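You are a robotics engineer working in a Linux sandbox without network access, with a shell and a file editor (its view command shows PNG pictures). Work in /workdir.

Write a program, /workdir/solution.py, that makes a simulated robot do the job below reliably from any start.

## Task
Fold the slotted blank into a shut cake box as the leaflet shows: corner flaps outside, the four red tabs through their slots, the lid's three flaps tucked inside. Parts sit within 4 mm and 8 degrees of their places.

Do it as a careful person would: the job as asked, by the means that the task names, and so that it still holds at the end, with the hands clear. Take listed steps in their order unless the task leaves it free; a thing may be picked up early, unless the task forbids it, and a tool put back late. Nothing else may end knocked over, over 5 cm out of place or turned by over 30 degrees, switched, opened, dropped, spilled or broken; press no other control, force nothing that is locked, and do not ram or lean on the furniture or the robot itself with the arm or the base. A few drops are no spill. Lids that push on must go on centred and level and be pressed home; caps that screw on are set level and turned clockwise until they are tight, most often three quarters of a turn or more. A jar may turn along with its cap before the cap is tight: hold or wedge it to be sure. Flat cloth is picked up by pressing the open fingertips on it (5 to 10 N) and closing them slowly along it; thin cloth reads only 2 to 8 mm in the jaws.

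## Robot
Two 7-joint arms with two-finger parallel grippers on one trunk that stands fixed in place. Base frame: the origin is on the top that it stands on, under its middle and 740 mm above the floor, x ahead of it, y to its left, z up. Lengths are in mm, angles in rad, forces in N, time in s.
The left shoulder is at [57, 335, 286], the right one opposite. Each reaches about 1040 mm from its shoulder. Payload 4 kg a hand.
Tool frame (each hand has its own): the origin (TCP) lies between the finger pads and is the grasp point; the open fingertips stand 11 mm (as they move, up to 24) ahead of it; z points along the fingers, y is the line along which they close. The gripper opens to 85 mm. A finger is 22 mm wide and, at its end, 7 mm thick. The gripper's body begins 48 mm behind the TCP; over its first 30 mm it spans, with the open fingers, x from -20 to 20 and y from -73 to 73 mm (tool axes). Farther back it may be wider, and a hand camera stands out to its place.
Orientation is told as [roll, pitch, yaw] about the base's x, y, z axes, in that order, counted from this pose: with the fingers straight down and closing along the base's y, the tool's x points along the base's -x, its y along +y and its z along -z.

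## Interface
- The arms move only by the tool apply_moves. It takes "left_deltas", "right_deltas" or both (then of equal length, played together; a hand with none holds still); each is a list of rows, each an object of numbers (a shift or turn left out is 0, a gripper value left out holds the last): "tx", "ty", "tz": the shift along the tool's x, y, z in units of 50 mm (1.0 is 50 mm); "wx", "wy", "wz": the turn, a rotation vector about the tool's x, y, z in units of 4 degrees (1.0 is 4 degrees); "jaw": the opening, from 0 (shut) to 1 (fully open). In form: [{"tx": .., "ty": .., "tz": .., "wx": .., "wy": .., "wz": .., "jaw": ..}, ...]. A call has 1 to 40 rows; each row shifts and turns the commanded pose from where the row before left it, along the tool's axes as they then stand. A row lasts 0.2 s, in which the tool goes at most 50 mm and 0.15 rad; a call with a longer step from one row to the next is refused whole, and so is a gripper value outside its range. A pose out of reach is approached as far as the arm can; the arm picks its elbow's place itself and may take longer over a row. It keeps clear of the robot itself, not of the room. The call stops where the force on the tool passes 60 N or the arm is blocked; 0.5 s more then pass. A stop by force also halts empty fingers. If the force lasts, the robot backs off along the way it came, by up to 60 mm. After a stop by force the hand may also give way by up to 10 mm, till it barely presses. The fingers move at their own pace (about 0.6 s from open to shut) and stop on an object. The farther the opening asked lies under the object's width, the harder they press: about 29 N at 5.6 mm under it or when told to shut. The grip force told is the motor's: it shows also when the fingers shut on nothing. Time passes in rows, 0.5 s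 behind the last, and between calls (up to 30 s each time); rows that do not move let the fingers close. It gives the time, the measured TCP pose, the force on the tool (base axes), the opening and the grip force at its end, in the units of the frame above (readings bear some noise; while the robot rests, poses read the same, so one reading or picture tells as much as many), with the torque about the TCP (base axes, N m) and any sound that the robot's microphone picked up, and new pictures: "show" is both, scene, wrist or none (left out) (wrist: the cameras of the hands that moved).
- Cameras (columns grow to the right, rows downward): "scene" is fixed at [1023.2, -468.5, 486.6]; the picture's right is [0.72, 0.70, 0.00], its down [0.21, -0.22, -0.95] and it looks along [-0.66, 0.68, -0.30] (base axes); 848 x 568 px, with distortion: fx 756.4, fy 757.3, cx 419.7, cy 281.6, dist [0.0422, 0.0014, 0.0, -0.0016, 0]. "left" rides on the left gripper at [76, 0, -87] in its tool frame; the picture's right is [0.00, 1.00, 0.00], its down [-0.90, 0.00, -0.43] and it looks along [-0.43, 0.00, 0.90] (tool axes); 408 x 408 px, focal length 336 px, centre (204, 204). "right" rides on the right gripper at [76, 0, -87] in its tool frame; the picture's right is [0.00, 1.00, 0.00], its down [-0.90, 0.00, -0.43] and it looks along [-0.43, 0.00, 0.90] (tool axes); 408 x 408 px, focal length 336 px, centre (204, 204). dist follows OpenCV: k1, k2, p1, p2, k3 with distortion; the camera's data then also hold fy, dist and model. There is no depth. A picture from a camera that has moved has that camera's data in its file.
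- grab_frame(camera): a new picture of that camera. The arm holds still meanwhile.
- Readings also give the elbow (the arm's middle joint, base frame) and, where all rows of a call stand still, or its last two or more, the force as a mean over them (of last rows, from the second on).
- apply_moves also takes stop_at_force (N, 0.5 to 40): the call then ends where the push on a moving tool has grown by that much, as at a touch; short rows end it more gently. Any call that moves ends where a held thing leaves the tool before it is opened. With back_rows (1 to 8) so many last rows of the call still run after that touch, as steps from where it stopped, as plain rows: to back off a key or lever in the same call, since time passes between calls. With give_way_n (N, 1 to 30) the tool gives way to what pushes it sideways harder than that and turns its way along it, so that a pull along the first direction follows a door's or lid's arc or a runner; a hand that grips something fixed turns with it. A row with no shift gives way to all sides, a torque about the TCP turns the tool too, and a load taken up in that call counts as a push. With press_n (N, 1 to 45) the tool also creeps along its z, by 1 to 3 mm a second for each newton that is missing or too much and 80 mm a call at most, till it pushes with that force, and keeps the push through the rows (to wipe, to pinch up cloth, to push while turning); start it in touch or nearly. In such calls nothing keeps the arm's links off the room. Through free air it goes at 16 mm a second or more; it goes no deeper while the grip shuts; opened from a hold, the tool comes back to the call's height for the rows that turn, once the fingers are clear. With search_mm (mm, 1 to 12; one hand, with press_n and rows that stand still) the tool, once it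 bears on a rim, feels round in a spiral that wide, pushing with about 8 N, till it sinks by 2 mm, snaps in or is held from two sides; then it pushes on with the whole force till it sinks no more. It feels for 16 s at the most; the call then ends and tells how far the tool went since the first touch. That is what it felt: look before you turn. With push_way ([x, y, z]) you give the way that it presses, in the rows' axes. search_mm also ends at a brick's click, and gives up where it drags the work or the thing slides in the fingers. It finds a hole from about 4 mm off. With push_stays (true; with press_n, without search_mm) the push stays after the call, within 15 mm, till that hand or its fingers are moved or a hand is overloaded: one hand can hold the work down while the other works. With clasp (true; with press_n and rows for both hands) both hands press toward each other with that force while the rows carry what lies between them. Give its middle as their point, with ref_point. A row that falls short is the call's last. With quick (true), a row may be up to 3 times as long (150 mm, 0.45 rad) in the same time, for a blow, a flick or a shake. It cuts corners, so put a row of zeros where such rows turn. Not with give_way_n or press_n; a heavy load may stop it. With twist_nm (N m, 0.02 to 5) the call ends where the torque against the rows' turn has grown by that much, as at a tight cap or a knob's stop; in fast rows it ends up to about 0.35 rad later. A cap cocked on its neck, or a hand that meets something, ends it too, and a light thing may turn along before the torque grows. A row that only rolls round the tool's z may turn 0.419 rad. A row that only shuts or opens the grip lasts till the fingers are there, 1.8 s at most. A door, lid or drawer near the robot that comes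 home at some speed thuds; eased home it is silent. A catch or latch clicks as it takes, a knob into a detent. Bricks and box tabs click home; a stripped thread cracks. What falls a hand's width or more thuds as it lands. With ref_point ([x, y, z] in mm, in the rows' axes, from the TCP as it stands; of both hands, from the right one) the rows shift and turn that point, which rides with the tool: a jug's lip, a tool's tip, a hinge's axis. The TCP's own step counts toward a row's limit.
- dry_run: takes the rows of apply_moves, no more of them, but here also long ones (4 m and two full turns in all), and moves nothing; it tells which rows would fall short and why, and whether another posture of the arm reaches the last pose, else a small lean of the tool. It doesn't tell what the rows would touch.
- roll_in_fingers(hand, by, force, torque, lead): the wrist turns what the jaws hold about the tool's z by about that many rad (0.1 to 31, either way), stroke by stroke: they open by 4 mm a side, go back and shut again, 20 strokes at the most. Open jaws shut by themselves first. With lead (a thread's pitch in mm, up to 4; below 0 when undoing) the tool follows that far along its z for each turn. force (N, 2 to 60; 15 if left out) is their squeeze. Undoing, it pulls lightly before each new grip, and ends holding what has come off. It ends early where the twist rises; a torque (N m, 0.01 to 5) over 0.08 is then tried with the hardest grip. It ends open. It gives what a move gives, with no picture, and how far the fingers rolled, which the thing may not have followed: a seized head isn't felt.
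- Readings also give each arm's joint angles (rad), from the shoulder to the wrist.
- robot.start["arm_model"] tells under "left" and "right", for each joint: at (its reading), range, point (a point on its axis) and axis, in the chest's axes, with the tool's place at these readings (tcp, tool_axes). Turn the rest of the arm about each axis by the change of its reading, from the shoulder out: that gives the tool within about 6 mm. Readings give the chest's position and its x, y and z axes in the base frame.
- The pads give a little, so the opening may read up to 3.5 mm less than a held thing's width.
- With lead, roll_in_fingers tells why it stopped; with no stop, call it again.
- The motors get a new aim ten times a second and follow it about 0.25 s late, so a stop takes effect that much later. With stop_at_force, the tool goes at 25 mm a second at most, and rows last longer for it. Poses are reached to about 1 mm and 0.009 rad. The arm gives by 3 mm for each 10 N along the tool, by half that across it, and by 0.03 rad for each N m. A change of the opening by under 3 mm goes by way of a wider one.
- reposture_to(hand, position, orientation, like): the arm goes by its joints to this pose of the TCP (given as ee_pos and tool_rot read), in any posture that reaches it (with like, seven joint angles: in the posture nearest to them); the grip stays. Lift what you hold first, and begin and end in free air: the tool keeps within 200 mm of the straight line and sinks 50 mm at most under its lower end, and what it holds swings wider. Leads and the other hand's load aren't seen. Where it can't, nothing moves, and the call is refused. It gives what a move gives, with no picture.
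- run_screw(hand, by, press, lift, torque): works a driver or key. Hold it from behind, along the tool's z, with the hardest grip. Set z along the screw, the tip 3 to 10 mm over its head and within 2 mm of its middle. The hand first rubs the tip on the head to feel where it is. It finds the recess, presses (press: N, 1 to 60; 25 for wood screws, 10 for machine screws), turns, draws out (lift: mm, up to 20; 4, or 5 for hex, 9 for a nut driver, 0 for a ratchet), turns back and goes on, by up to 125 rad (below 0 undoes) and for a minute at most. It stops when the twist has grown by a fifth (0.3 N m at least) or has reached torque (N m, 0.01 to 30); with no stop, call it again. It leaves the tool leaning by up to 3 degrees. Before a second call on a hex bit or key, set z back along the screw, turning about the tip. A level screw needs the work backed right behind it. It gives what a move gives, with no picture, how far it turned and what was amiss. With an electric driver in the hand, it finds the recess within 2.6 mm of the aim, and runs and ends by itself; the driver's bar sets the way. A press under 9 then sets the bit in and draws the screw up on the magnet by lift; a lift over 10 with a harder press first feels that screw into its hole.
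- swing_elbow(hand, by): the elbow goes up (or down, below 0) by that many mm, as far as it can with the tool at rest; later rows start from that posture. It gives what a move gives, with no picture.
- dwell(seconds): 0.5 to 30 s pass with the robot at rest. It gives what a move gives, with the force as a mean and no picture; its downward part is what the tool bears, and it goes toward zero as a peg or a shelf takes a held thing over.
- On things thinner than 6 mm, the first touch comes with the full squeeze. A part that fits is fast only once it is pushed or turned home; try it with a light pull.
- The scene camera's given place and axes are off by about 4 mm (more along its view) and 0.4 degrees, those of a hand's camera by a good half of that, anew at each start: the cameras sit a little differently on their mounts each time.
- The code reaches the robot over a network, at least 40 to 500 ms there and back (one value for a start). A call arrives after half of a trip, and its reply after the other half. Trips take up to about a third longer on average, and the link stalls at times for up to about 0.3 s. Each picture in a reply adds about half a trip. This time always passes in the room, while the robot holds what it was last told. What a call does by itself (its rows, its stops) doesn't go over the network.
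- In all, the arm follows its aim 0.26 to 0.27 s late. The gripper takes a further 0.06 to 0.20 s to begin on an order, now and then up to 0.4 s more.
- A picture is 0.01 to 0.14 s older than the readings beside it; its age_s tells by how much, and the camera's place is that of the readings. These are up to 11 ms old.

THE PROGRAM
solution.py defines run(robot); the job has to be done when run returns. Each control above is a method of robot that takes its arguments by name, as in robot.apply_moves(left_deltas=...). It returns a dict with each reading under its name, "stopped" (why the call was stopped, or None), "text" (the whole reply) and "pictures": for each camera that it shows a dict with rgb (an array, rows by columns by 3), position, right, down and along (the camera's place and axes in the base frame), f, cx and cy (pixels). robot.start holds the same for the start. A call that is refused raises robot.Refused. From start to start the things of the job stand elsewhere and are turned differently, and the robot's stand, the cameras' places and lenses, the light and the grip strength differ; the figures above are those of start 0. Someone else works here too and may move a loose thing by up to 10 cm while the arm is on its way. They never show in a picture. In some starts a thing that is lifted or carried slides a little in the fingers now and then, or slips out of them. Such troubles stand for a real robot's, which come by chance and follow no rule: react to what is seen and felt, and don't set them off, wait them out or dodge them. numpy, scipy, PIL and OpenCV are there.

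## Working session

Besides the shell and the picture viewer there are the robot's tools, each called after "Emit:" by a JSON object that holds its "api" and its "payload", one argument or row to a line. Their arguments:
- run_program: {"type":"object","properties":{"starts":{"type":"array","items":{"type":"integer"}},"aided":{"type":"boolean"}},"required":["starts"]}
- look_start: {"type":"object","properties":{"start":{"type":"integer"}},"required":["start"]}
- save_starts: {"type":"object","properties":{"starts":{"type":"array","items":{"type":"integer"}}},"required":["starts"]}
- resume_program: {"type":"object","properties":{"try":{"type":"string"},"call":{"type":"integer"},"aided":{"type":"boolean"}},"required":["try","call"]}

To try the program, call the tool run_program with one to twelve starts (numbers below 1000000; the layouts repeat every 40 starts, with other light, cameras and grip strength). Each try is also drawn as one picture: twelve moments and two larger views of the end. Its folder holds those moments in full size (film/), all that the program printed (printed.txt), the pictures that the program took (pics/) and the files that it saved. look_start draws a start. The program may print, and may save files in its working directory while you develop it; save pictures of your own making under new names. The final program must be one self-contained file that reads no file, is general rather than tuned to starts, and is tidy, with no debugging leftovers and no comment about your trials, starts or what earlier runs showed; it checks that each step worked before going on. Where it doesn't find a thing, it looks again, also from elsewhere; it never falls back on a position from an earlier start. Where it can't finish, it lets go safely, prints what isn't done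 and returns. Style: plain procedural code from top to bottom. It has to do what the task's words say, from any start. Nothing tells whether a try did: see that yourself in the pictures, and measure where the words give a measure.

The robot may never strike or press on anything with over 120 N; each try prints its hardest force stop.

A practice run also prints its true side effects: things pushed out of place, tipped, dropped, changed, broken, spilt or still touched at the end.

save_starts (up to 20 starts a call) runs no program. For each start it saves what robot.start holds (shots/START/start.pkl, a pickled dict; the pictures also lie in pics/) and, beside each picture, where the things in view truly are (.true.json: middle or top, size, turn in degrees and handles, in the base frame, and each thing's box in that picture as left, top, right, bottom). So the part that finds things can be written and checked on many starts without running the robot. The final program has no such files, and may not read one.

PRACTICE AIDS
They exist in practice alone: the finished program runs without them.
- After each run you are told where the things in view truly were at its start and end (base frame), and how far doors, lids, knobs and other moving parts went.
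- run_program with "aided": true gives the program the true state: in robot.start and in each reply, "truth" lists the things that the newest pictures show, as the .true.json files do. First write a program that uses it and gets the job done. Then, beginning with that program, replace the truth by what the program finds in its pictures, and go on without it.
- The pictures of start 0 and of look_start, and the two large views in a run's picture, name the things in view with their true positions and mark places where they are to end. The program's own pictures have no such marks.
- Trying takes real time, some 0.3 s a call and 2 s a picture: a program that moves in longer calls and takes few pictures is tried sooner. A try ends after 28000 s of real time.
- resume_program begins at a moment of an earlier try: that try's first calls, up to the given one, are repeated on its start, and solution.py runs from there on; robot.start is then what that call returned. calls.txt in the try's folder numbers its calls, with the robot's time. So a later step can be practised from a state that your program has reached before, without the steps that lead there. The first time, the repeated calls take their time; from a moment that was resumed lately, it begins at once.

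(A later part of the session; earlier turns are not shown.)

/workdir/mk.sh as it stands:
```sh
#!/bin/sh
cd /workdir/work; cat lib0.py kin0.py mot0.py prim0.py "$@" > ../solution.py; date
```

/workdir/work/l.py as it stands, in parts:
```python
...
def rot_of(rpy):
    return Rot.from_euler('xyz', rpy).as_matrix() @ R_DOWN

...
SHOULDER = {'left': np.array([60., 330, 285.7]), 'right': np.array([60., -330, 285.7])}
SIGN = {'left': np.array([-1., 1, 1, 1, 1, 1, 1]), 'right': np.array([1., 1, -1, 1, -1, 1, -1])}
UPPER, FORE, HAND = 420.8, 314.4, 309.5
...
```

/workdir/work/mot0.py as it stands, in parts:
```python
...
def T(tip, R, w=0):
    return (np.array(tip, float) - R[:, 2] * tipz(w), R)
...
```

```bash
cd /workdir/work; cat > an8b.py <<'EOF'
import json,sys
from l import *
np.set_printoptions(precision=2,suppress=True,linewidth=200)
log=json.load(open(sys.argv[1]))
def fk(h,q):
    q=np.array(q)*SIGN[h];M=np.eye(3);p=SHOULDER[h].copy();ax=[];pt=[]
    for i,a in enumerate(q):
        if i==3:p=p+M[:,2]*UPPER;e=p
        if i==4:p=p+M[:,2]*FORE
        k=2 if i%2==0 else 1
        ax.append(M[:,k]*SIGN[h][i]);pt.append(p)
        M=M@Rot.from_rotvec(np.eye(3)[k]*a).as_matrix()
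    p=p+M[:,2]*HAND
    ax=np.array(ax);pt=np.array(pt)
    return p,M*[-1,-1,1],np.vstack([np.cross(ax,p-pt).T/1000,ax.T]),e
def sim(h,q,p1,R1,k=0,qref=None):
    q=np.array(q);p0,R0,_,_=fk(h,q);rv=Rot.from_matrix(R1@R0.T).as_rotvec()
    n=int(max(np.linalg.norm(p1-p0)/8,np.linalg.norm(rv)/.03))+1
    for s in np.r_[np.linspace(0,1,n+1)[1:],1,1]:
        p,R,J,e=fk(h,q)
        dx=np.r_[(p0+s*(p1-p0)-p)/1000,Rot.from_matrix(Rot.from_rotvec(rv*s).as_matrix()@R0@R.T).as_rotvec()]
        Ji=np.linalg.pinv(J)
        q=q+Ji@dx
    p,R,J,e=fk(h,q)
    nv=np.linalg.svd(J)[2][-1];nv*=np.sign(nv[2])
    return q,e,nv
for A,B in list(zip(log,log[1:]))[9:]:
    h=B.get('h','right')
    q,e,nv=sim(h,A['q'],np.array(B['pm']),rot_of(B['rm']))
    d=np.array(B['q'])-q
    print('%5.1f'%B['t'],np.array(B['q']),'null %.2f'%(d@nv),'rest %.2f'%np.linalg.norm(d-nv*(d@nv)),'elbow err %.0f'%np.linalg.norm(e-B['e']), 'q.n %.2f'%(np.array(B['q'])@nv))
EOF
python3 an8b.py ../runs/016_start13/post.json
```

```text
 33.5 [ 1.3   0.44  0.38  1.82  2.4  -0.88  2.37] null -0.02 rest 0.02 elbow err 13 q.n 0.99
 36.1 [ 1.18  0.13  0.59  2.36  2.3  -0.84  1.59] null -0.09 rest 0.03 elbow err 16 q.n 1.29
 38.3 [ 1.35  0.24  0.3   2.21  2.16 -0.28  2.21] null 0.04 rest 0.01 elbow err 6 q.n 0.92
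 40.5 [ 1.21  0.61  0.35  1.44  2.68 -1.22  2.48] null 0.03 rest 0.01 elbow err 2 q.n 0.67
 44.5 [ 1.89  0.51  1.27  1.98  2.76 -0.89  0.39] null -0.08 rest 0.07 elbow err 18 q.n 0.15
 47.5 [ 1.99  0.45  1.19  2.33  1.32 -0.46  1.75] null 0.55 rest 2.37 elbow err 180 q.n 1.22
 51.3 [ 1.64  0.82  0.89  1.38  2.77 -1.65  1.97] null 0.03 rest 0.03 elbow err 4 q.n 1.27
 53.3 [ 1.75  0.71  0.83  1.45  2.9  -1.14  2.6 ] null 0.10 rest 0.03 elbow err 6 q.n 0.89
 54.9 [ 1.26  0.71  0.67  1.41  2.62 -1.55  2.85] null 0.01 rest 0.03 elbow err 3 q.n 1.37
 56.5 [ 1.07  0.39  0.79  2.04  2.44 -1.25  2.95] null -0.04 rest 0.04 elbow err 12 q.n 1.82
 59.8 [ 1.04  0.84  1.07  1.64  2.37 -1.82  1.43] null -0.02 rest 0.04 elbow err 9 q.n 1.85
 61.6 [ 1.62  0.65  1.05  1.85  1.96 -1.29  1.47] null -0.02 rest 0.05 elbow err 10 q.n 1.68
 64.2 [ 1.72  1.04  1.06  1.16  2.84 -1.75  1.58] null -0.01 rest 0.04 elbow err 6 q.n 0.85
 66.4 [ 1.4   0.48  0.91  1.92  2.39 -1.28  2.27] null -0.02 rest 0.04 elbow err 11 q.n 1.76
 68.0 [ 1.1   0.36  0.98  2.32  1.86 -1.03  2.68] null 0.02 rest 0.05 elbow err 8 q.n 1.88
 70.7 [ 1.29  0.72  1.33  1.85  2.41 -1.56  1.19] null 0.10 rest 0.06 elbow err 9 q.n 1.73
 73.0 [ 1.76  1.26  1.41  1.02  2.63 -1.85  0.45] null -0.03 rest 0.05 elbow err 8 q.n 0.60
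 75.3 [ 1.34  0.76  1.18  1.72  2.58 -1.62  1.45] null 0.02 rest 0.05 elbow err 5 q.n 1.66
 77.3 [ 2.55  0.32  1.76  2.3   2.6  -0.79  1.4 ] null -0.06 rest 0.17 elbow err 17 q.n 0.20
 79.5 [ 1.58  0.65  0.86  1.54  2.43 -1.18  2.39] null 0.07 rest 0.04 elbow err 3 q.n 1.26
 83.0 [ 1.48  0.84  1.29  1.63  2.44 -1.66  1.11] null -0.00 rest 0.05 elbow err 4 q.n 1.57
 84.8 [ 1.51  0.63  1.29  2.18  1.77 -1.33  1.35] null 0.01 rest 0.07 elbow err 7 q.n 2.05
 86.2 [ 1.82  0.52  1.62  2.29  2.25 -1.36  0.94] null -0.02 rest 0.11 elbow err 15 q.n 1.78
 89.2 [ 1.85  0.85  1.01  1.37  2.81 -1.07  0.79] null -0.64 rest 0.07 elbow err 88 q.n -0.01
 92.2 [ 0.93  0.6   0.46  1.6   2.91 -1.49  2.73] null -0.02 rest 0.02 elbow err 9 q.n 1.08
 96.6 [ 2.13  0.56  1.33  2.08  2.28 -0.61  0.2 ] null 0.18 rest 0.07 elbow err 17 q.n 0.17
 99.6 [ 0.62  0.25  0.49  2.33  2.12 -0.98  2.31] null -0.56 rest 0.06 elbow err 60 q.n 1.26
103.0 [ 1.72  1.06  0.91  0.85  2.69 -1.93  0.24] null 0.58 rest 0.04 elbow err 53 q.n 0.06
106.5 [ 0.69  0.41  0.18  2.03  2.56 -1.26  2.64] null -0.51 rest 0.03 elbow err 57 q.n 1.12
109.5 [ 1.45  0.76  0.77  1.57  3.06 -1.52  1.1 ] null 0.31 rest 0.02 elbow err 36 q.n 0.67
111.3 [ 2.12  0.48  1.14  1.93  2.85 -1.    1.47] null 0.69 rest 0.07 elbow err 67 q.n 1.49
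113.1 [ 1.34  0.63  0.89  1.86  2.63 -1.59  2.02] null 0.02 rest 0.04 elbow err 5 q.n 1.93
114.9 [ 1.86  0.67  1.04  1.61  2.5  -1.23  1.38] null -0.02 rest 0.04 elbow err 9 q.n 1.09
116.8 [ 1.98 -0.    1.28  2.3   2.96 -0.73  1.79] null -0.03 rest 0.19 elbow err 30 q.n 1.91
119.3 [ 0.91  0.68  0.34  1.64  2.03 -1.21  3.06] null -0.36 rest 0.02 elbow err 54 q.n 1.00
```

```bash
cd /workdir; python3 -c "
import cv2,numpy as np,pickle
a=cv2.imread('runs/016_start13/film/01_'+[f for f in __import__('os').listdir('runs/016_start13/film') if f.startswith('01')][0][3:])
b=cv2.imread('shots/14/pics/000_scene.png')
print(a.shape)
cv2.imwrite('work/v.png',np.hstack([cv2.resize(a,(848,568)),b]))
for s in (13,14):
    d=pickle.load(open(f'shots/{s}/start.pkl','rb'));print(d['left_ee_pos'],d['left_joint angles'],d['left_elbow'],d['pictures']['scene']['position'])
"
```

```text
(400, 640, 3)
[448.0, 103.4, 287.7] [0.148, 0.414, -0.565, 1.47, 0.223, 1.325, 2.412] [224.1, 311.8, 672.9] [ 320.8 -490.3  915.1]
[452.0, 470.8, 257.1] [0.171, 0.346, 0.709, 1.679, -0.239, 1.206, -2.546] [205.0, 314.1, 678.8] [3.325e+02 7.000e-01 9.967e+02]
```

View /workdir/work/v.png

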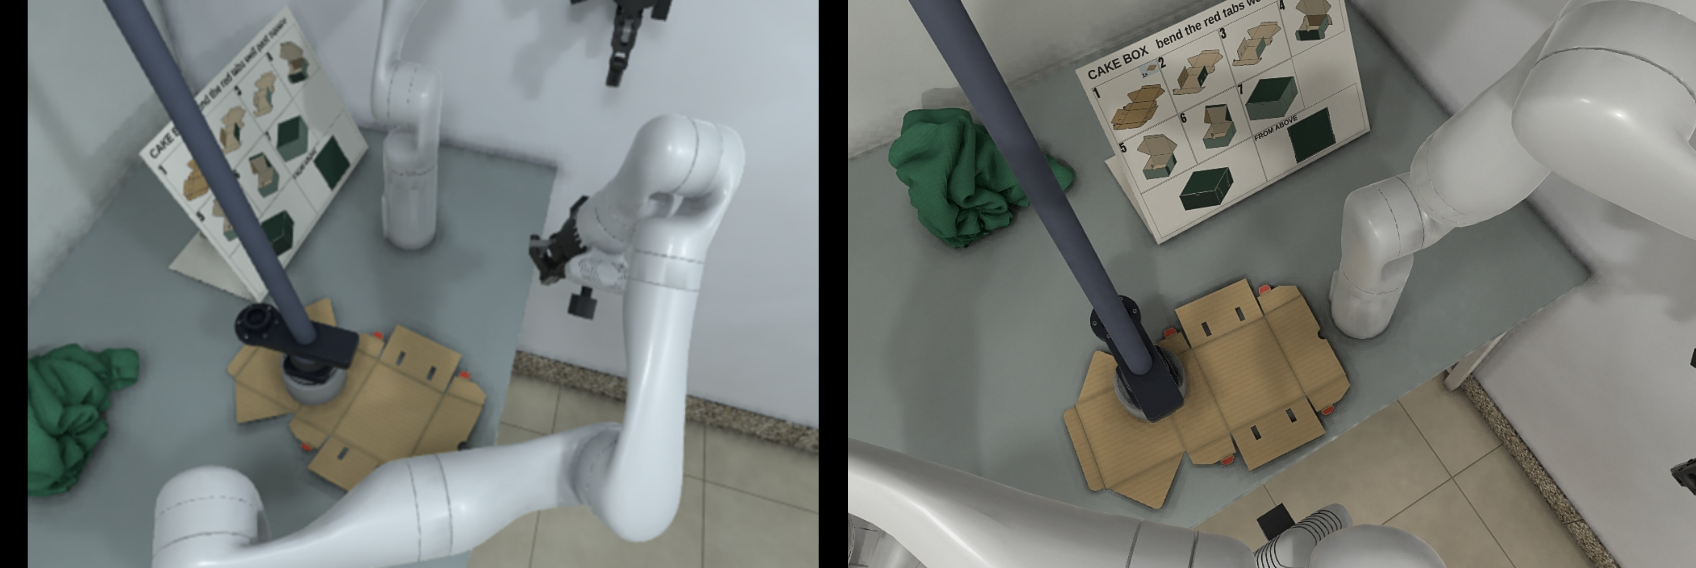

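```bash
cd /workdir/work; cat > room.py <<'EOF'
import json,pickle,numpy as np,cv2
def things(s):
    th={}
    for c in ['scene','left','right']:
        for t in json.load(open(f'../shots/{s}/pics/000_{c}.true.json'))['things']: th[t['name']]=t
    return th
if __name__=='__main__':
    ims=[]
    for s in range(40):
        th=things(s);L=th.get('cake box leaflet');T=th.get('green staff t-shirt');b=th['sturdy cake box']
        o=''
        if L and T:
            a=np.radians(L['yaw']);R=np.array([[np.cos(a),-np.sin(a)],[np.sin(a),np.cos(a)]])
            o=str(np.round(R.T@(np.array(T['centre'][:2])-L['centre'][:2])))
        print(s,b['centre'][:2],b['yaw'],'L',L and (L['centre'][:2],L['yaw']),'T',T and T['centre'][:2],o)
        P=pickle.load(open(f'../shots/{s}/start.pkl','rb'))['pictures']['scene']
        xs,ys=np.meshgrid(np.arange(900,-700,-5.),np.arange(900,-900,-5.),indexing='ij')
        X=np.stack([xs,ys,0*xs],-1)-P['position']
        z=X@P['along'];u=X@P['right']/z;v=X@P['down']/z
        u=np.where(z>0,u*P['f']+P['cx'],-1);v=v*P['f']+P['cy']
        im=cv2.remap(P['rgb'][:,:,::-1],u.astype('f4'),v.astype('f4'),cv2.INTER_LINEAR)
        f=lambda x,y:(int((900-y)/5),int((900-x)/5))
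        for q in [(60,330),(60,-330),(0,0)]: cv2.circle(im,f(*q),10,(0,0,255),1)
        cv2.rectangle(im,f(520,450),f(-50,-450),(0,255,0),1)
        cv2.putText(im,str(s),(5,25),0,0.9,(0,255,255),2)
        ims.append(im)
    sel=[1,3,4,6,7,9,21,22,30,36,38,28,19,2,5]
    cv2.imwrite('v.png',np.vstack([np.hstack([ims[k] for k in sel[i*5:i*5+5]]) for i in range(3)]))
EOF
python3 room.py
```

```text
0 [117.0, 182.0] -19.0 L None T None 
1 [237.0, -346.0] -128.0 L ([625.0, -225.0], -44.0) T [399.0, 176.0] [-441.  131.]
2 [221.0, 45.0] 13.0 L ([492.0, -159.0], -97.0) T [607.0, 243.0] [-413.   65.]
3 [231.0, -322.0] -139.0 L ([501.0, -217.0], -54.0) T [328.0, 176.0] [-420.   91.]
4 [318.0, -418.0] 62.0 L ([639.0, -227.0], -39.0) T [434.0, 141.0] [-391.  157.]
5 [218.0, 10.0] 172.0 L ([478.0, -235.0], -83.0) T [607.0, 243.0] [-459.  186.]
6 [249.0, -323.0] -114.0 L ([637.0, -259.0], -49.0) T [399.0, 176.0] [-484.  106.]
7 [214.0, -290.0] 49.0 L ([590.0, -264.0], -47.0) T [328.0, 176.0] [-500.  108.]
8 [100.0, 179.0] -26.0 L None T None 
9 [184.0, -228.0] 172.0 L ([549.0, -169.0], -37.0) T [328.0, 247.0] [-427.  199.]
10 [152.0, -142.0] -27.0 L ([457.0, -426.0], -85.0) T [607.0, 43.0] [-454.  190.]
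11 [170.0, -162.0] -42.0 L ([450.0, -360.0], -96.0) T [607.0, 43.0] [-417.  114.]
12 [183.0, -23.0] 36.0 L ([452.0, -226.0], -94.0) T [607.0, 143.0] [-379.  129.]
13 [133.0, -26.0] 79.0 L None T None 
14 [53.0, 130.0] 175.0 L None T None 
15 [94.0, 179.0] 60.0 L None T None 
16 [155.0, 163.0] -6.0 L None T None 
17 [211.0, 84.0] 121.0 L ([477.0, -160.0], -86.0) T [607.0, 243.0] [-393.  158.]
18 [209.0, -103.0] 1.0 L ([482.0, -260.0], -101.0) T [607.0, 143.0] [-419.   46.]
19 [220.0, -12.0] -166.0 L ([487.0, -317.0], -87.0) T [607.0, 143.0] [-453.  144.]
20 [204.0, -118.0] 129.0 L ([467.0, -334.0], -81.0) T [607.0, 143.0] [-449.  213.]
21 [272.0, -423.0] 49.0 L ([592.0, -287.0], -62.0) T [399.0, 106.0] [-438.   14.]
22 [244.0, -346.0] 40.0 L ([599.0, -281.0], -56.0) T [364.0, 141.0] [-481.   41.]
23 [162.0, 176.0] 10.0 L None T None 
24 [171.0, 111.0] -137.0 L ([487.0, -245.0], -100.0) T [607.0, 243.0] [-501.   33.]
25 [161.0, 140.0] 127.0 L None T None 
26 [132.0, -176.0] 130.0 L ([497.0, -525.0], -102.0) T [607.0, -57.0] [-481.   10.]
27 [120.0, -178.0] -161.0 L ([448.0, -521.0], -104.0) T [607.0, -57.0] [-489.   42.]
28 [8.0, -147.0] -29.0 L ([302.0, -343.0], -91.0) T [457.0, 93.0] [-439.  147.]
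29 [111.0, 168.0] -16.0 L None T None 
30 [286.0, -336.0] 27.0 L None T [399.0, 176.0] 
31 [216.0, -130.0] 131.0 L ([480.0, -344.0], -105.0) T [607.0, 43.0] [-407.   23.]
32 [156.0, 41.0] 119.0 L None T None 
33 [198.0, -57.0] 163.0 L ([474.0, -238.0], -82.0) T [607.0, 243.0] [-458.  199.]
34 [174.0, 99.0] 35.0 L None T None 
35 [209.0, -38.0] -30.0 L ([473.0, -229.0], -90.0) T [607.0, 243.0] [-472.  134.]
36 [189.0, -235.0] 176.0 L None T [328.0, 247.0] 
37 [164.0, 152.0] -170.0 L None T None 
38 [242.0, -288.0] -146.0 L ([614.0, -293.0], -49.0) T [364.0, 141.0] [-492.   96.]
39 [122.0, 171.0] 9.0 L None T None 
```

View /workdir/work/v.png

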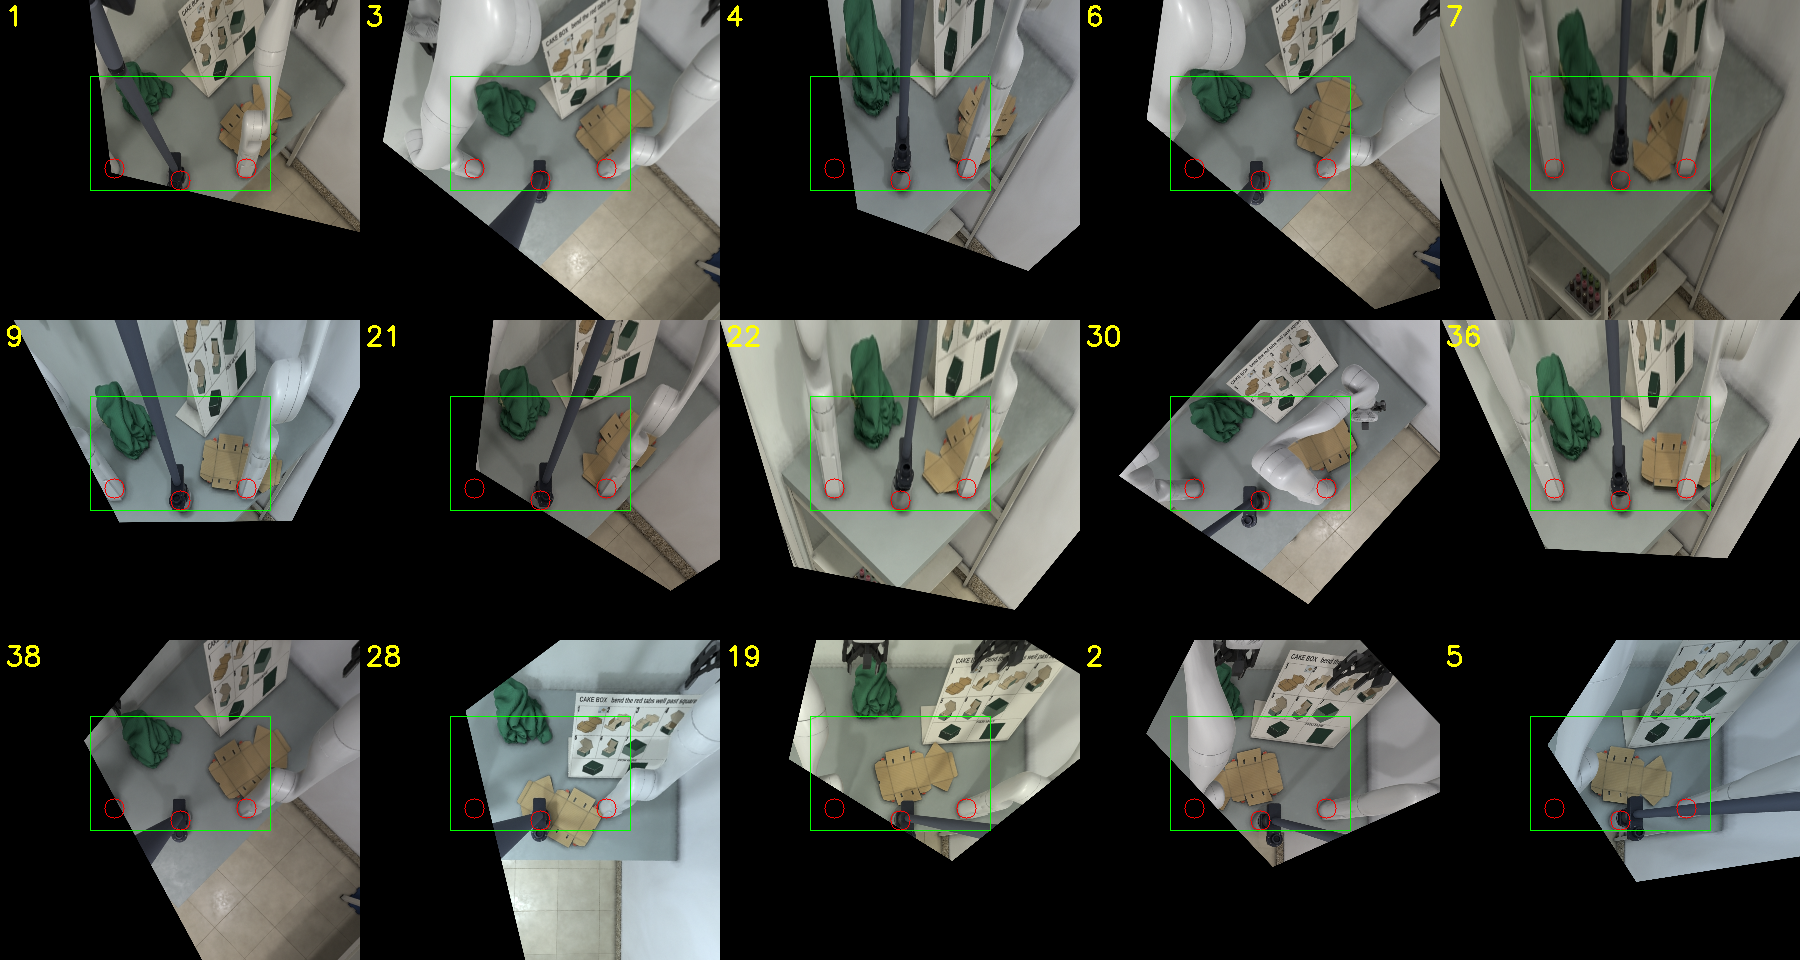

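```bash
mkdir -p /workdir/src; cd /workdir/src
cat > a_geo.py <<'EOF'
"""Folds the slotted blank into a shut cake box, following the leaflet.

Lengths are in mm and card angles in degrees. Poses are 4 x 4 matrices. The blank's own
frame lies on the table under the middle of its base, x to the right and y toward the lid.
"""
import itertools

import cv2
import numpy as np
from scipy import ndimage
from scipy.spatial.transform import Rotation

X, Y, Z = np.eye(3)
HANDS = ('left', 'right')
OTHER = {'left': 'right', 'right': 'left'}
SIDES = {'left': -1, 'right': 1}


# ---------------------------------------------------------------- geometry

def unit(v):
    v = np.asarray(v, float)
    return v / np.maximum(np.linalg.norm(v, axis=-1, keepdims=True), 1e-12)


def turn(axis, degrees):
    return Rotation.from_rotvec(np.radians(degrees) * unit(axis)).as_matrix()


def pose(position, axes=np.eye(3)):
    matrix = np.eye(4)
    matrix[:3, :3], matrix[:3, 3] = axes, position
    return matrix


def moved(matrix, points):
    return np.asarray(points, float) @ np.swapaxes(matrix[..., :3, :3], -1, -2) + matrix[..., None, :3, 3]


def on_table(place):
    """The pose of a place (x, y, yaw in degrees) on the table."""
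    return pose([place[0], place[1], 0], turn(Z, place[2]))


def axes_from(z, x):
    z = unit(z)
    x = unit(x - z * (x @ z))
    return np.column_stack([x, np.cross(z, x), z])


def wrap(degrees):
    return (degrees + 180) % 360 - 180


def apart(a, b):
    """Distance in mm and angle in rad between two poses."""
    cosine = (np.trace(a[:3, :3].T @ b[:3, :3]) - 1) / 2
    return np.linalg.norm(a[:3, 3] - b[:3, 3]), np.arccos(np.clip(cosine, -1, 1))


def between(a, b, mm, rad):
    """Evenly spaced poses after a, up to and including b."""
    distance, angle = apart(a, b)
    count = int(max(1, np.ceil(distance / mm), np.ceil(angle / rad)))
    shares = np.arange(1, count + 1)[:, None] / count
    spin = Rotation.from_matrix(a[:3, :3].T @ b[:3, :3]).as_rotvec()
    poses = np.tile(np.eye(4), (count, 1, 1))
    poses[:, :3, :3] = a[:3, :3] @ Rotation.from_rotvec(shares * spin).as_matrix()
    poses[:, :3, 3] = a[:3, 3] + shares * (b[:3, 3] - a[:3, 3])
    return list(poses)


# ---------------------------------------------------------------- the blank

# Each panel: its parent, the start of its crease there, the directions along and out from
# the crease, and its outline in those two directions.
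PANELS = {'base': (None, (0, 0), (1, 0), (0, 1), [(-69, -61), (69, -61), (69, 61), (-69, 61)])}
PANELS['front wall'] = ('base', (0, -61), (1, 0), (0, -1), [(-71, 0), (71, 0), (71, 66), (-71, 66)])
PANELS['back wall'] = ('base', (0, 61), (1, 0), (0, 1), [(-71, 0), (71, 0), (71, 67), (-71, 67)])
PANELS['lid'] = ('back wall', (0, 67), (1, 0), (0, 1), [(-66.6, 0), (66.6, 0), (66.6, 120), (-66.6, 120)])
PANELS['tuck flap'] = ('lid', (0, 120), (1, 0), (0, 1), [(-66, 0), (66, 0), (66, 11), (58, 19), (-58, 19), (-66, 11)])
for side, sign in SIDES.items():
    PANELS[f'{side} wall'] = ('base', (69 * sign, 0), (0, 1), (sign, 0), [(-60, 0), (60, 0), (60, 66.3), (-60, 66.3)])
    PANELS[f'{side} dust flap'] = ('lid', (66.6 * sign, 0), (0, 1), (sign, 0), [(2, 0), (116, 0), (62, 60)])
    for end in ('front', 'back'):
        PANELS[f'{end} {side} corner flap'] = (f'{end} wall', (71 * sign, 0), (0, 1), (sign, 0),
                                               [(2, 0), (65.3, 0), (64.3, 17.5), (42, 30), (4.3, 30)])
        PANELS[f'{end} {side} tab'] = (f'{end} {side} corner flap', (0, 30), (1, 0), (0, 1),
                                       [(10.2, 0), (29.2, 0), (29.3, 5), (25.5, 11), (14.2, 11), (10.2, 5)])

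# A shape gives every crease's angle, and how far the tray is tipped on to its back wall.
FLAT = {'tipped': 0, 'front wall': 12, 'back wall': 0, 'lid': 0, 'tuck flap': 16}
for side in SIDES:
    FLAT.update({f'{side} wall': 14, f'{side} dust flap': 14})
    for end in ('front', 'back'):
        FLAT.update({f'{end} {side} corner flap': 10, f'{end} {side} tab': 16})


def panel_frames(shape):
    """Each panel's frame: x along its crease, y out from it, z out of its inner face."""
    frames = {'base': pose([0, 61, 1], turn(X, -shape['tipped'])) @ pose([0, -61, 0])}
    for name, (parent, start, along, out, _) in PANELS.items():
        if parent:
            cosine, sine = np.cos(np.radians(shape[name])), np.sin(np.radians(shape[name]))
            frames[name] = frames[parent] @ np.array([[along[0], out[0] * cosine, -out[0] * sine, start[0]],
                                                      [along[1], out[1] * cosine, -out[1] * sine, start[1]],
                                                      [0, sine, cosine, 0], [0, 0, 0, 1]])
    return frames


def outline_dots(outline, step):
    """Points round an outline and on a coarser grid inside it."""
    corners = np.array(outline, float)
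    dots = [np.linspace(a, b, int(np.linalg.norm(b - a) / step) + 1, endpoint=False)
            for a, b in zip(corners, np.roll(corners, -1, 0))]
    low, high = corners.min(0), corners.max(0)
    for dot in itertools.product(*[np.arange(low[i] + 2 * step, high[i] - step, 2 * step) for i in (0, 1)]):
        if cv2.pointPolygonTest(corners.astype('f4'), dot, False) > 0:
            dots.append([dot])
    return np.pad(np.vstack(dots), ((0, 0), (0, 1)))


DOTS = {name: outline_dots(panel[4], 8) for name, panel in PANELS.items()}


def card_dots(shape, names=tuple(PANELS)):
    frames = panel_frames(shape)
    return np.vstack([moved(frames[name], DOTS[name]) for name in names])


EOF
cat > b_arm.py <<'EOF'
# ---------------------------------------------------------------- the arms

SHOULDER = {'left': np.array([60, 330, 285.7]), 'right': np.array([60, -330, 285.7])}
JOINT_SIGN = {'left': np.array([-1, 1, 1, 1, 1, 1, 1]), 'right': np.array([1, 1, -1, 1, -1, 1, -1])}
UPPER_ARM, FOREARM, WRIST_TO_TCP = 420.8, 314.4, 309.5
JOINT_LOW = np.array([-3.054, -2.199, -3.054, 0.035, -3.054, -2.042, -3.054])
JOINT_HIGH = np.array([3.054, 2.199, 3.054, 2.531, 3.054, 2.042, 3.054])
JOINT_SPARE = np.array([0.1, 0.1, 0.1, 0.035, 0.12, 0.08, 0.12])
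TOOL_DOWN = np.diag([-1.0, 1.0, -1.0])
FULLY_OPEN = 85.0

# Balls that cover a hand with shut fingers: x, y, z from the TCP, radius, and the share of
# the opening by which each moves outward.
HAND_BALLS = np.array([
    (0, 1, 13, 12, .5), (0, -1, 13, 12, -.5), (0, 6, -6, 17, .5), (0, -6, -6, 17, -.5),
    (0, 16, -30, 23, .45), (0, -16, -30, 23, -.45), (0, 38, -62, 26, .12), (0, -38, -62, 26, -.12),
    (0, 0, -85, 40, 0), (-30, 0, -98, 30, 0), (80, 0, -98, 31, 0), (52, 0, -128, 22, 0), (0, 0, -135, 44, 0),
    (52, 24, -178, 28, 0), (52, -24, -178, 28, 0), (0, 0, -185, 46, 0), (0, 0, -240, 47, 0), (0, 0, -305, 56, 0)])
FINGER_BALLS = 8
ARM_RADIUS = 50
RADII = np.r_[HAND_BALLS[:, 3], [ARM_RADIUS] * 8]


def fingertips_ahead(opening):
    return float(np.interp(opening, [0, 20, 42, 64, 85], [24, 23.9, 22.2, 17.8, 10.7]))


def tool_at(tip, axes, opening=0):
    """The tool pose that has the middle of its fingertips at this point."""
    return pose(tip - axes[:, 2] * fingertips_ahead(opening), axes)


def drawn_back(tool, mm):
    return tool @ pose([0, 0, -mm])


def finger_corners(axes, opening=0):
    """The corners of both fingertips, from their middle; the first four are the +y finger's."""
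    return np.array([(x, finger * (opening / 2 + y), 0)
                     for finger in (1, -1) for y in (0, 7) for x in (-11, 11)]) @ axes.T


def hand_balls(tools, opening):
    centres = HAND_BALLS[:, :3] + np.outer(HAND_BALLS[:, 4] * opening, Y)
    centres[:6, 2] += fingertips_ahead(opening) - 24
    return moved(tools, centres)


def arm_balls(hand, tools, elbows, opening):
    """Centres of the balls that cover the hand, the forearm and the upper arm."""
    wrists = tools[..., :3, 3] - WRIST_TO_TCP * tools[..., :3, 2]
    forearm = [elbows + share * (wrists - elbows) for share in (0.8, 0.6, 0.4, 0.2, 0)]
    upper = [elbows + share * (SHOULDER[hand] - elbows) for share in (0.18, 0.36, 0.54)]
    return np.concatenate([hand_balls(tools, opening), np.stack(forearm + upper, -2)], -2)


def gap_between(balls, others):
    """The least gap between two sets of balls (whole arms or only hands)."""
    square = ((balls ** 2).sum(-1)[..., :, None] + (others ** 2).sum(-1)[..., None, :]
              - 2 * balls @ np.swapaxes(others, -1, -2))
    radii = RADII[:balls.shape[-2], None] + RADII[:others.shape[-2]]
    return (np.sqrt(np.maximum(square, 0)) - radii).min((-1, -2))


def gap_to_dots(tools, opening, dots, fingers=True):
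    """The least gap between each tool pose's hand and some points, with or without its fingers."""
    local = (dots - tools[..., None, :3, 3]) @ tools[..., :3, :3]
    x, y = np.abs(local[..., 0]), np.abs(local[..., 1]) - opening / 2
    back = fingertips_ahead(opening) - local[..., 2]
    links = np.minimum(0.8 * (back - 8), 63 - 0.38 * opening)
    gap = np.maximum.reduce([x - 20, 0.8 * (y - links), 40 - back, back - 115])
    if fingers:
        gap = np.minimum(gap, np.maximum.reduce([x - 11, -y, 0.85 * (y - 7 - 0.6 * np.maximum(back - 4, 0)),
                                                 -back, back - 46]))
    for ball in HAND_BALLS[FINGER_BALLS:FINGER_BALLS + 5]:
        gap = np.minimum(gap, np.linalg.norm(local - ball[:3], axis=-1) - ball[3])
    return gap.min(-1)


def zyz_angles(axes):
    return (np.arctan2(axes[..., 1, 2], axes[..., 0, 2]), np.arccos(np.clip(axes[..., 2, 2], -1, 1)),
            np.arctan2(axes[..., 2, 1], -axes[..., 2, 0]))


def elbow_up(hand, tools):
    """Joint angles and elbow places for tool poses, with the elbow at its highest."""
    wrists = tools[..., :3, 3] - WRIST_TO_TCP * tools[..., :3, 2]
    span = np.linalg.norm(wrists - SHOULDER[hand], axis=-1)
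    ahead = unit(wrists - SHOULDER[hand])
    up = unit(Z - ahead * ahead[..., 2:])
    rise = np.arccos(np.clip((UPPER_ARM ** 2 + span ** 2 - FOREARM ** 2) / (2 * UPPER_ARM * span), -1, 1))[..., None]
    bend = np.arccos(np.clip((span ** 2 - UPPER_ARM ** 2 - FOREARM ** 2) / (2 * UPPER_ARM * FOREARM), -1, 1))
    upper, across = ahead * np.cos(rise) + up * np.sin(rise), np.cross(up, ahead)
    elbows = SHOULDER[hand] + UPPER_ARM * upper
    fore = unit(wrists - elbows)
    q1 = np.arctan2(ahead[..., 1], ahead[..., 0])
    q2 = np.arctan2(upper[..., 0] * np.cos(q1) + upper[..., 1] * np.sin(q1), upper[..., 2])
    q5, q6, q7 = zyz_angles(np.stack([np.cross(across, fore), across, fore], -2) @ (tools[..., :3, :3] * [-1, -1, 1]))
    flip = np.abs(q5) > 2.0
    q5, q6, q7 = q5 - flip * np.pi * np.sign(q5), np.where(flip, -q6, q6), q7 - flip * np.pi * np.sign(q7)
    return np.stack([q1, q2, 0 * q1, bend, q5, q6, q7], -1) * JOINT_SIGN[hand], elbows


def forward(hand, joints):
    """The tool pose, the elbow and the Jacobian (m and rad) at these joint angles."""
    frame, point, axes, points = np.eye(3), SHOULDER[hand], [], []
    for index, angle in enumerate(joints * JOINT_SIGN[hand]):
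        point = point + frame[:, 2] * {3: UPPER_ARM, 4: FOREARM}.get(index, 0)
        c, s = np.cos(angle), np.sin(angle)
        axes.append(frame[:, 1 if index % 2 else 2] * JOINT_SIGN[hand][index])
        points.append(point)
        frame = frame @ ([[c, 0, s], [0, 1, 0], [-s, 0, c]] if index % 2 else [[c, -s, 0], [s, c, 0], [0, 0, 1]])
    tcp = point + WRIST_TO_TCP * frame[:, 2]
    jacobian = np.hstack([np.cross(axes, tcp - points) / 1000, axes]).T
    return pose(tcp, frame * [-1, -1, 1]), points[3], jacobian


def joint_step(hand, joints, goal):
    """The smallest change of the joints that brings the tool to a pose close by."""
    tool, _, jacobian = forward(hand, joints)
    spin = goal[:3, :3] @ tool[:3, :3].T
    error = np.r_[(goal[:3, 3] - tool[:3, 3]) / 1000, (spin - spin.T)[[2, 0, 1], [1, 2, 0]] / 2]
    return joints + jacobian.T @ np.linalg.solve(jacobian @ jacobian.T + 1e-6 * np.eye(6), error)


def joint_room(joints):
    """How far the joints are from their stops: under 0 is too near, 1 is ample."""
    return (np.minimum(joints - JOINT_LOW, JOINT_HIGH - joints) / JOINT_SPARE - 1).min(-1) / 1.5


EOF
python3 - <<'EOF'
exec(open('a_geo.py').read());exec(open('b_arm.py').read())
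import json,glob
# check ik/fk and draw balls
for h in HANDS:
    T=pose([300,50,100],turn([1,2,0],25)@turn(Z,70)@TOOL_DOWN)
    q,e=elbow_up(h,T);T2,e2,J=forward(h,q);print(q,apart(T,T2),e-e2)
f='../runs/014_start19/pics/031_scene';P=json.load(open(f+'.json'));im=cv2.resize(cv2.imread(f+'.png'),None,fx=2,fy=2,interpolation=cv2.INTER_CUBIC);print(P)
def pr(p):
    d=p-P['position'];z=d@P['along'];u=d@P['right']/z;v=d@P['down']/z;k=1+P['dist'][0]*(u*u+v*v)
    return (int(2*(u*k*P['f']+P['cx'])),int(2*(v*k*P['f']+P['cy']))),2*P['f']/z
for h,T in (('right',pose([330,-40,200],axes_from(-Z,-Y))),('left',pose([330,62,200],axes_from(-Z,Y)))):
    q,e=elbow_up(h,T)
    for b,r in zip(arm_balls(h,T,e,0),RADII):
        c,s=pr(b);cv2.circle(im,c,int(r*s),(0,0,255) if h=='right' else (255,0,0),1)
for z,r,x in ((0,60,0),(75,60,0),(200,28,5),(400,28,5)):
    cv2.polylines(im,[np.array([pr(np.array([x+r*np.cos(a),r*np.sin(a),z]))[0] for a in np.linspace(0,6.3,30)])],True,(0,255,0))
cv2.polylines(im,[np.array([pr(np.array([x,y,110.]))[0] for x,y in ((-80,-30),(70,-30),(70,30),(-80,30))])],True,(0,255,255))
cv2.imwrite('../work/v.png',im[:,400:])
EOF
```

```text
[ 0.75881056  0.7056183  -0.          1.66507969 -0.132624    1.19356596
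  1.2364306 ] (np.float64(8.038873388460929e-14), np.float64(0.0)) [ 0.00000000e+00 -2.84217094e-14  0.00000000e+00]
[ 0.73314318  0.68662882 -0.          1.70775009 -0.49475066  0.97650393
 -2.32497448] (np.float64(8.526512829121202e-14), np.float64(2.1073424255447017e-08)) [0. 0. 0.]
{'position': [-148.7, 280.3, 860.6], 'right': [-0.5291, -0.8485, 0.0], 'down': [-0.6791, 0.4235, -0.5996], 'along': [0.5087, -0.3172, -0.8003], 'f': 733.2, 'cx': 419.7, 'cy': 281.6, 'fy': 734.0, 'dist': [0.0422, 0.0014, 0.0, -0.0016, 0], 'model': 'radial', 'age_s': 0.045}
```

View /workdir/work/v.png

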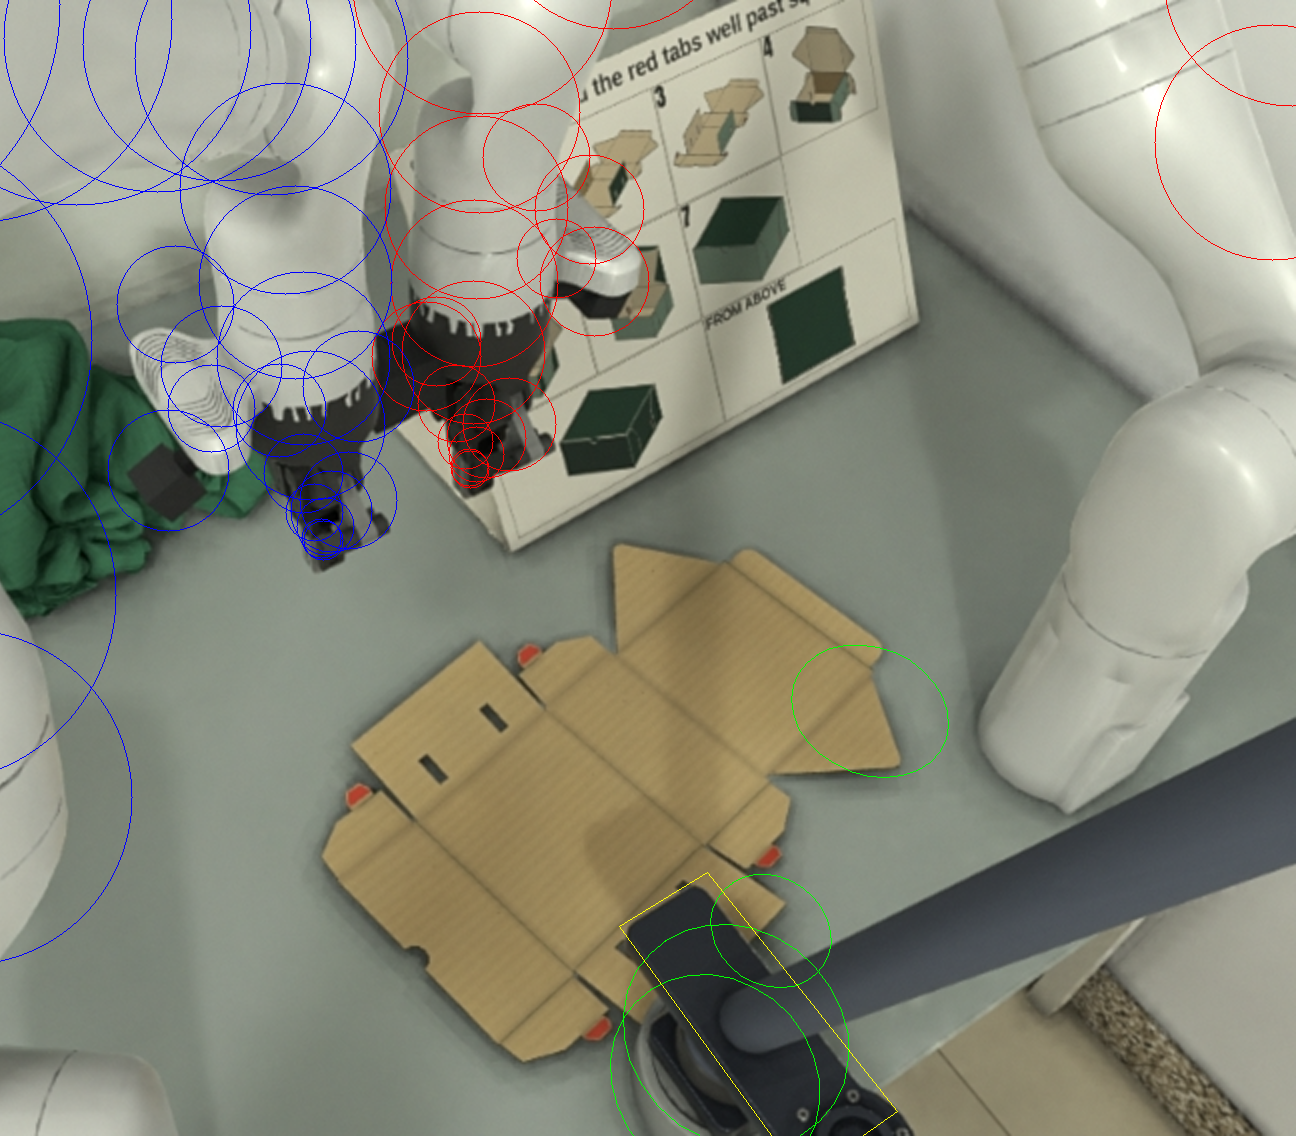

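```bash
cd /workdir/work; cat > mast.py <<'EOF'
import pickle,numpy as np,cv2
xs,ys,zs=np.arange(-300,140,4.),np.arange(-80,81,4.),np.arange(0,800,4.)
G=np.stack(np.meshgrid(xs,ys,zs,indexing='ij'),-1).reshape(-1,3)
n=np.zeros(len(G));k=np.zeros(len(G))
for s in range(40):
    P=pickle.load(open(f'../shots/{s}/start.pkl','rb'))['pictures']['scene']
    im=P['rgb'].astype(float);g=im.mean(-1);m=np.median(g)
    dark=((im[...,2]-im[...,1])>0.06*g)&(g<0.85*m)|(g<0.4*m)
    X=G-P['position'];z=X@P['along'];u=X@P['right']/z;v=X@P['down']/z;kk=1+.0422*(u*u+v*v)
    u=(u*kk*P['f']+P['cx']).astype(int);v=(v*kk*P['f']+P['cy']).astype(int)
    ok=(z>50)&(u>=0)&(u<848)&(v>=0)&(v<568)
    n+=ok;k[ok]+=dark[v[ok],u[ok]]
f=(k/np.maximum(n,3)).reshape(len(xs),len(ys),len(zs))
for iz in list(range(0,32,2))+list(range(35,200,20)):
    a=np.argwhere(f[:,:,iz]>0.62)
    if len(a): print(zs[iz],'x',xs[a[:,0].min()],xs[a[:,0].max()],'y',ys[a[:,1].min()],ys[a[:,1].max()])
EOF
python3 mast.py
```

```text
0.0 x -44.0 56.0 y -36.0 32.0
8.0 x -40.0 60.0 y -36.0 32.0
16.0 x -44.0 68.0 y -36.0 32.0
24.0 x -52.0 68.0 y -36.0 36.0
32.0 x -60.0 76.0 y -36.0 36.0
40.0 x -84.0 76.0 y -40.0 40.0
48.0 x -96.0 80.0 y -40.0 44.0
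56.0 x -100.0 80.0 y -40.0 44.0
64.0 x -104.0 80.0 y -40.0 44.0
72.0 x -108.0 76.0 y -40.0 44.0
80.0 x -112.0 76.0 y -36.0 44.0
88.0 x -112.0 76.0 y -36.0 44.0
96.0 x -112.0 76.0 y -32.0 40.0
104.0 x -112.0 72.0 y -32.0 36.0
112.0 x -112.0 72.0 y -36.0 40.0
120.0 x -108.0 68.0 y -36.0 40.0
140.0 x -100.0 60.0 y -36.0 44.0
220.0 x -52.0 -8.0 y -20.0 28.0
300.0 x -72.0 -32.0 y -20.0 16.0
380.0 x -92.0 -56.0 y -16.0 16.0
460.0 x -112.0 -76.0 y -16.0 16.0
540.0 x -136.0 -96.0 y -20.0 16.0
620.0 x -168.0 -112.0 y -16.0 20.0
700.0 x -188.0 -120.0 y -16.0 16.0
780.0 x -300.0 0.0 y -48.0 52.0/workdir/work/mast.py:10: RuntimeWarning: invalid value encountered in cast
  u=(u*kk*P['f']+P['cx']).astype(int);v=(v*kk*P['f']+P['cy']).astype(int)
```

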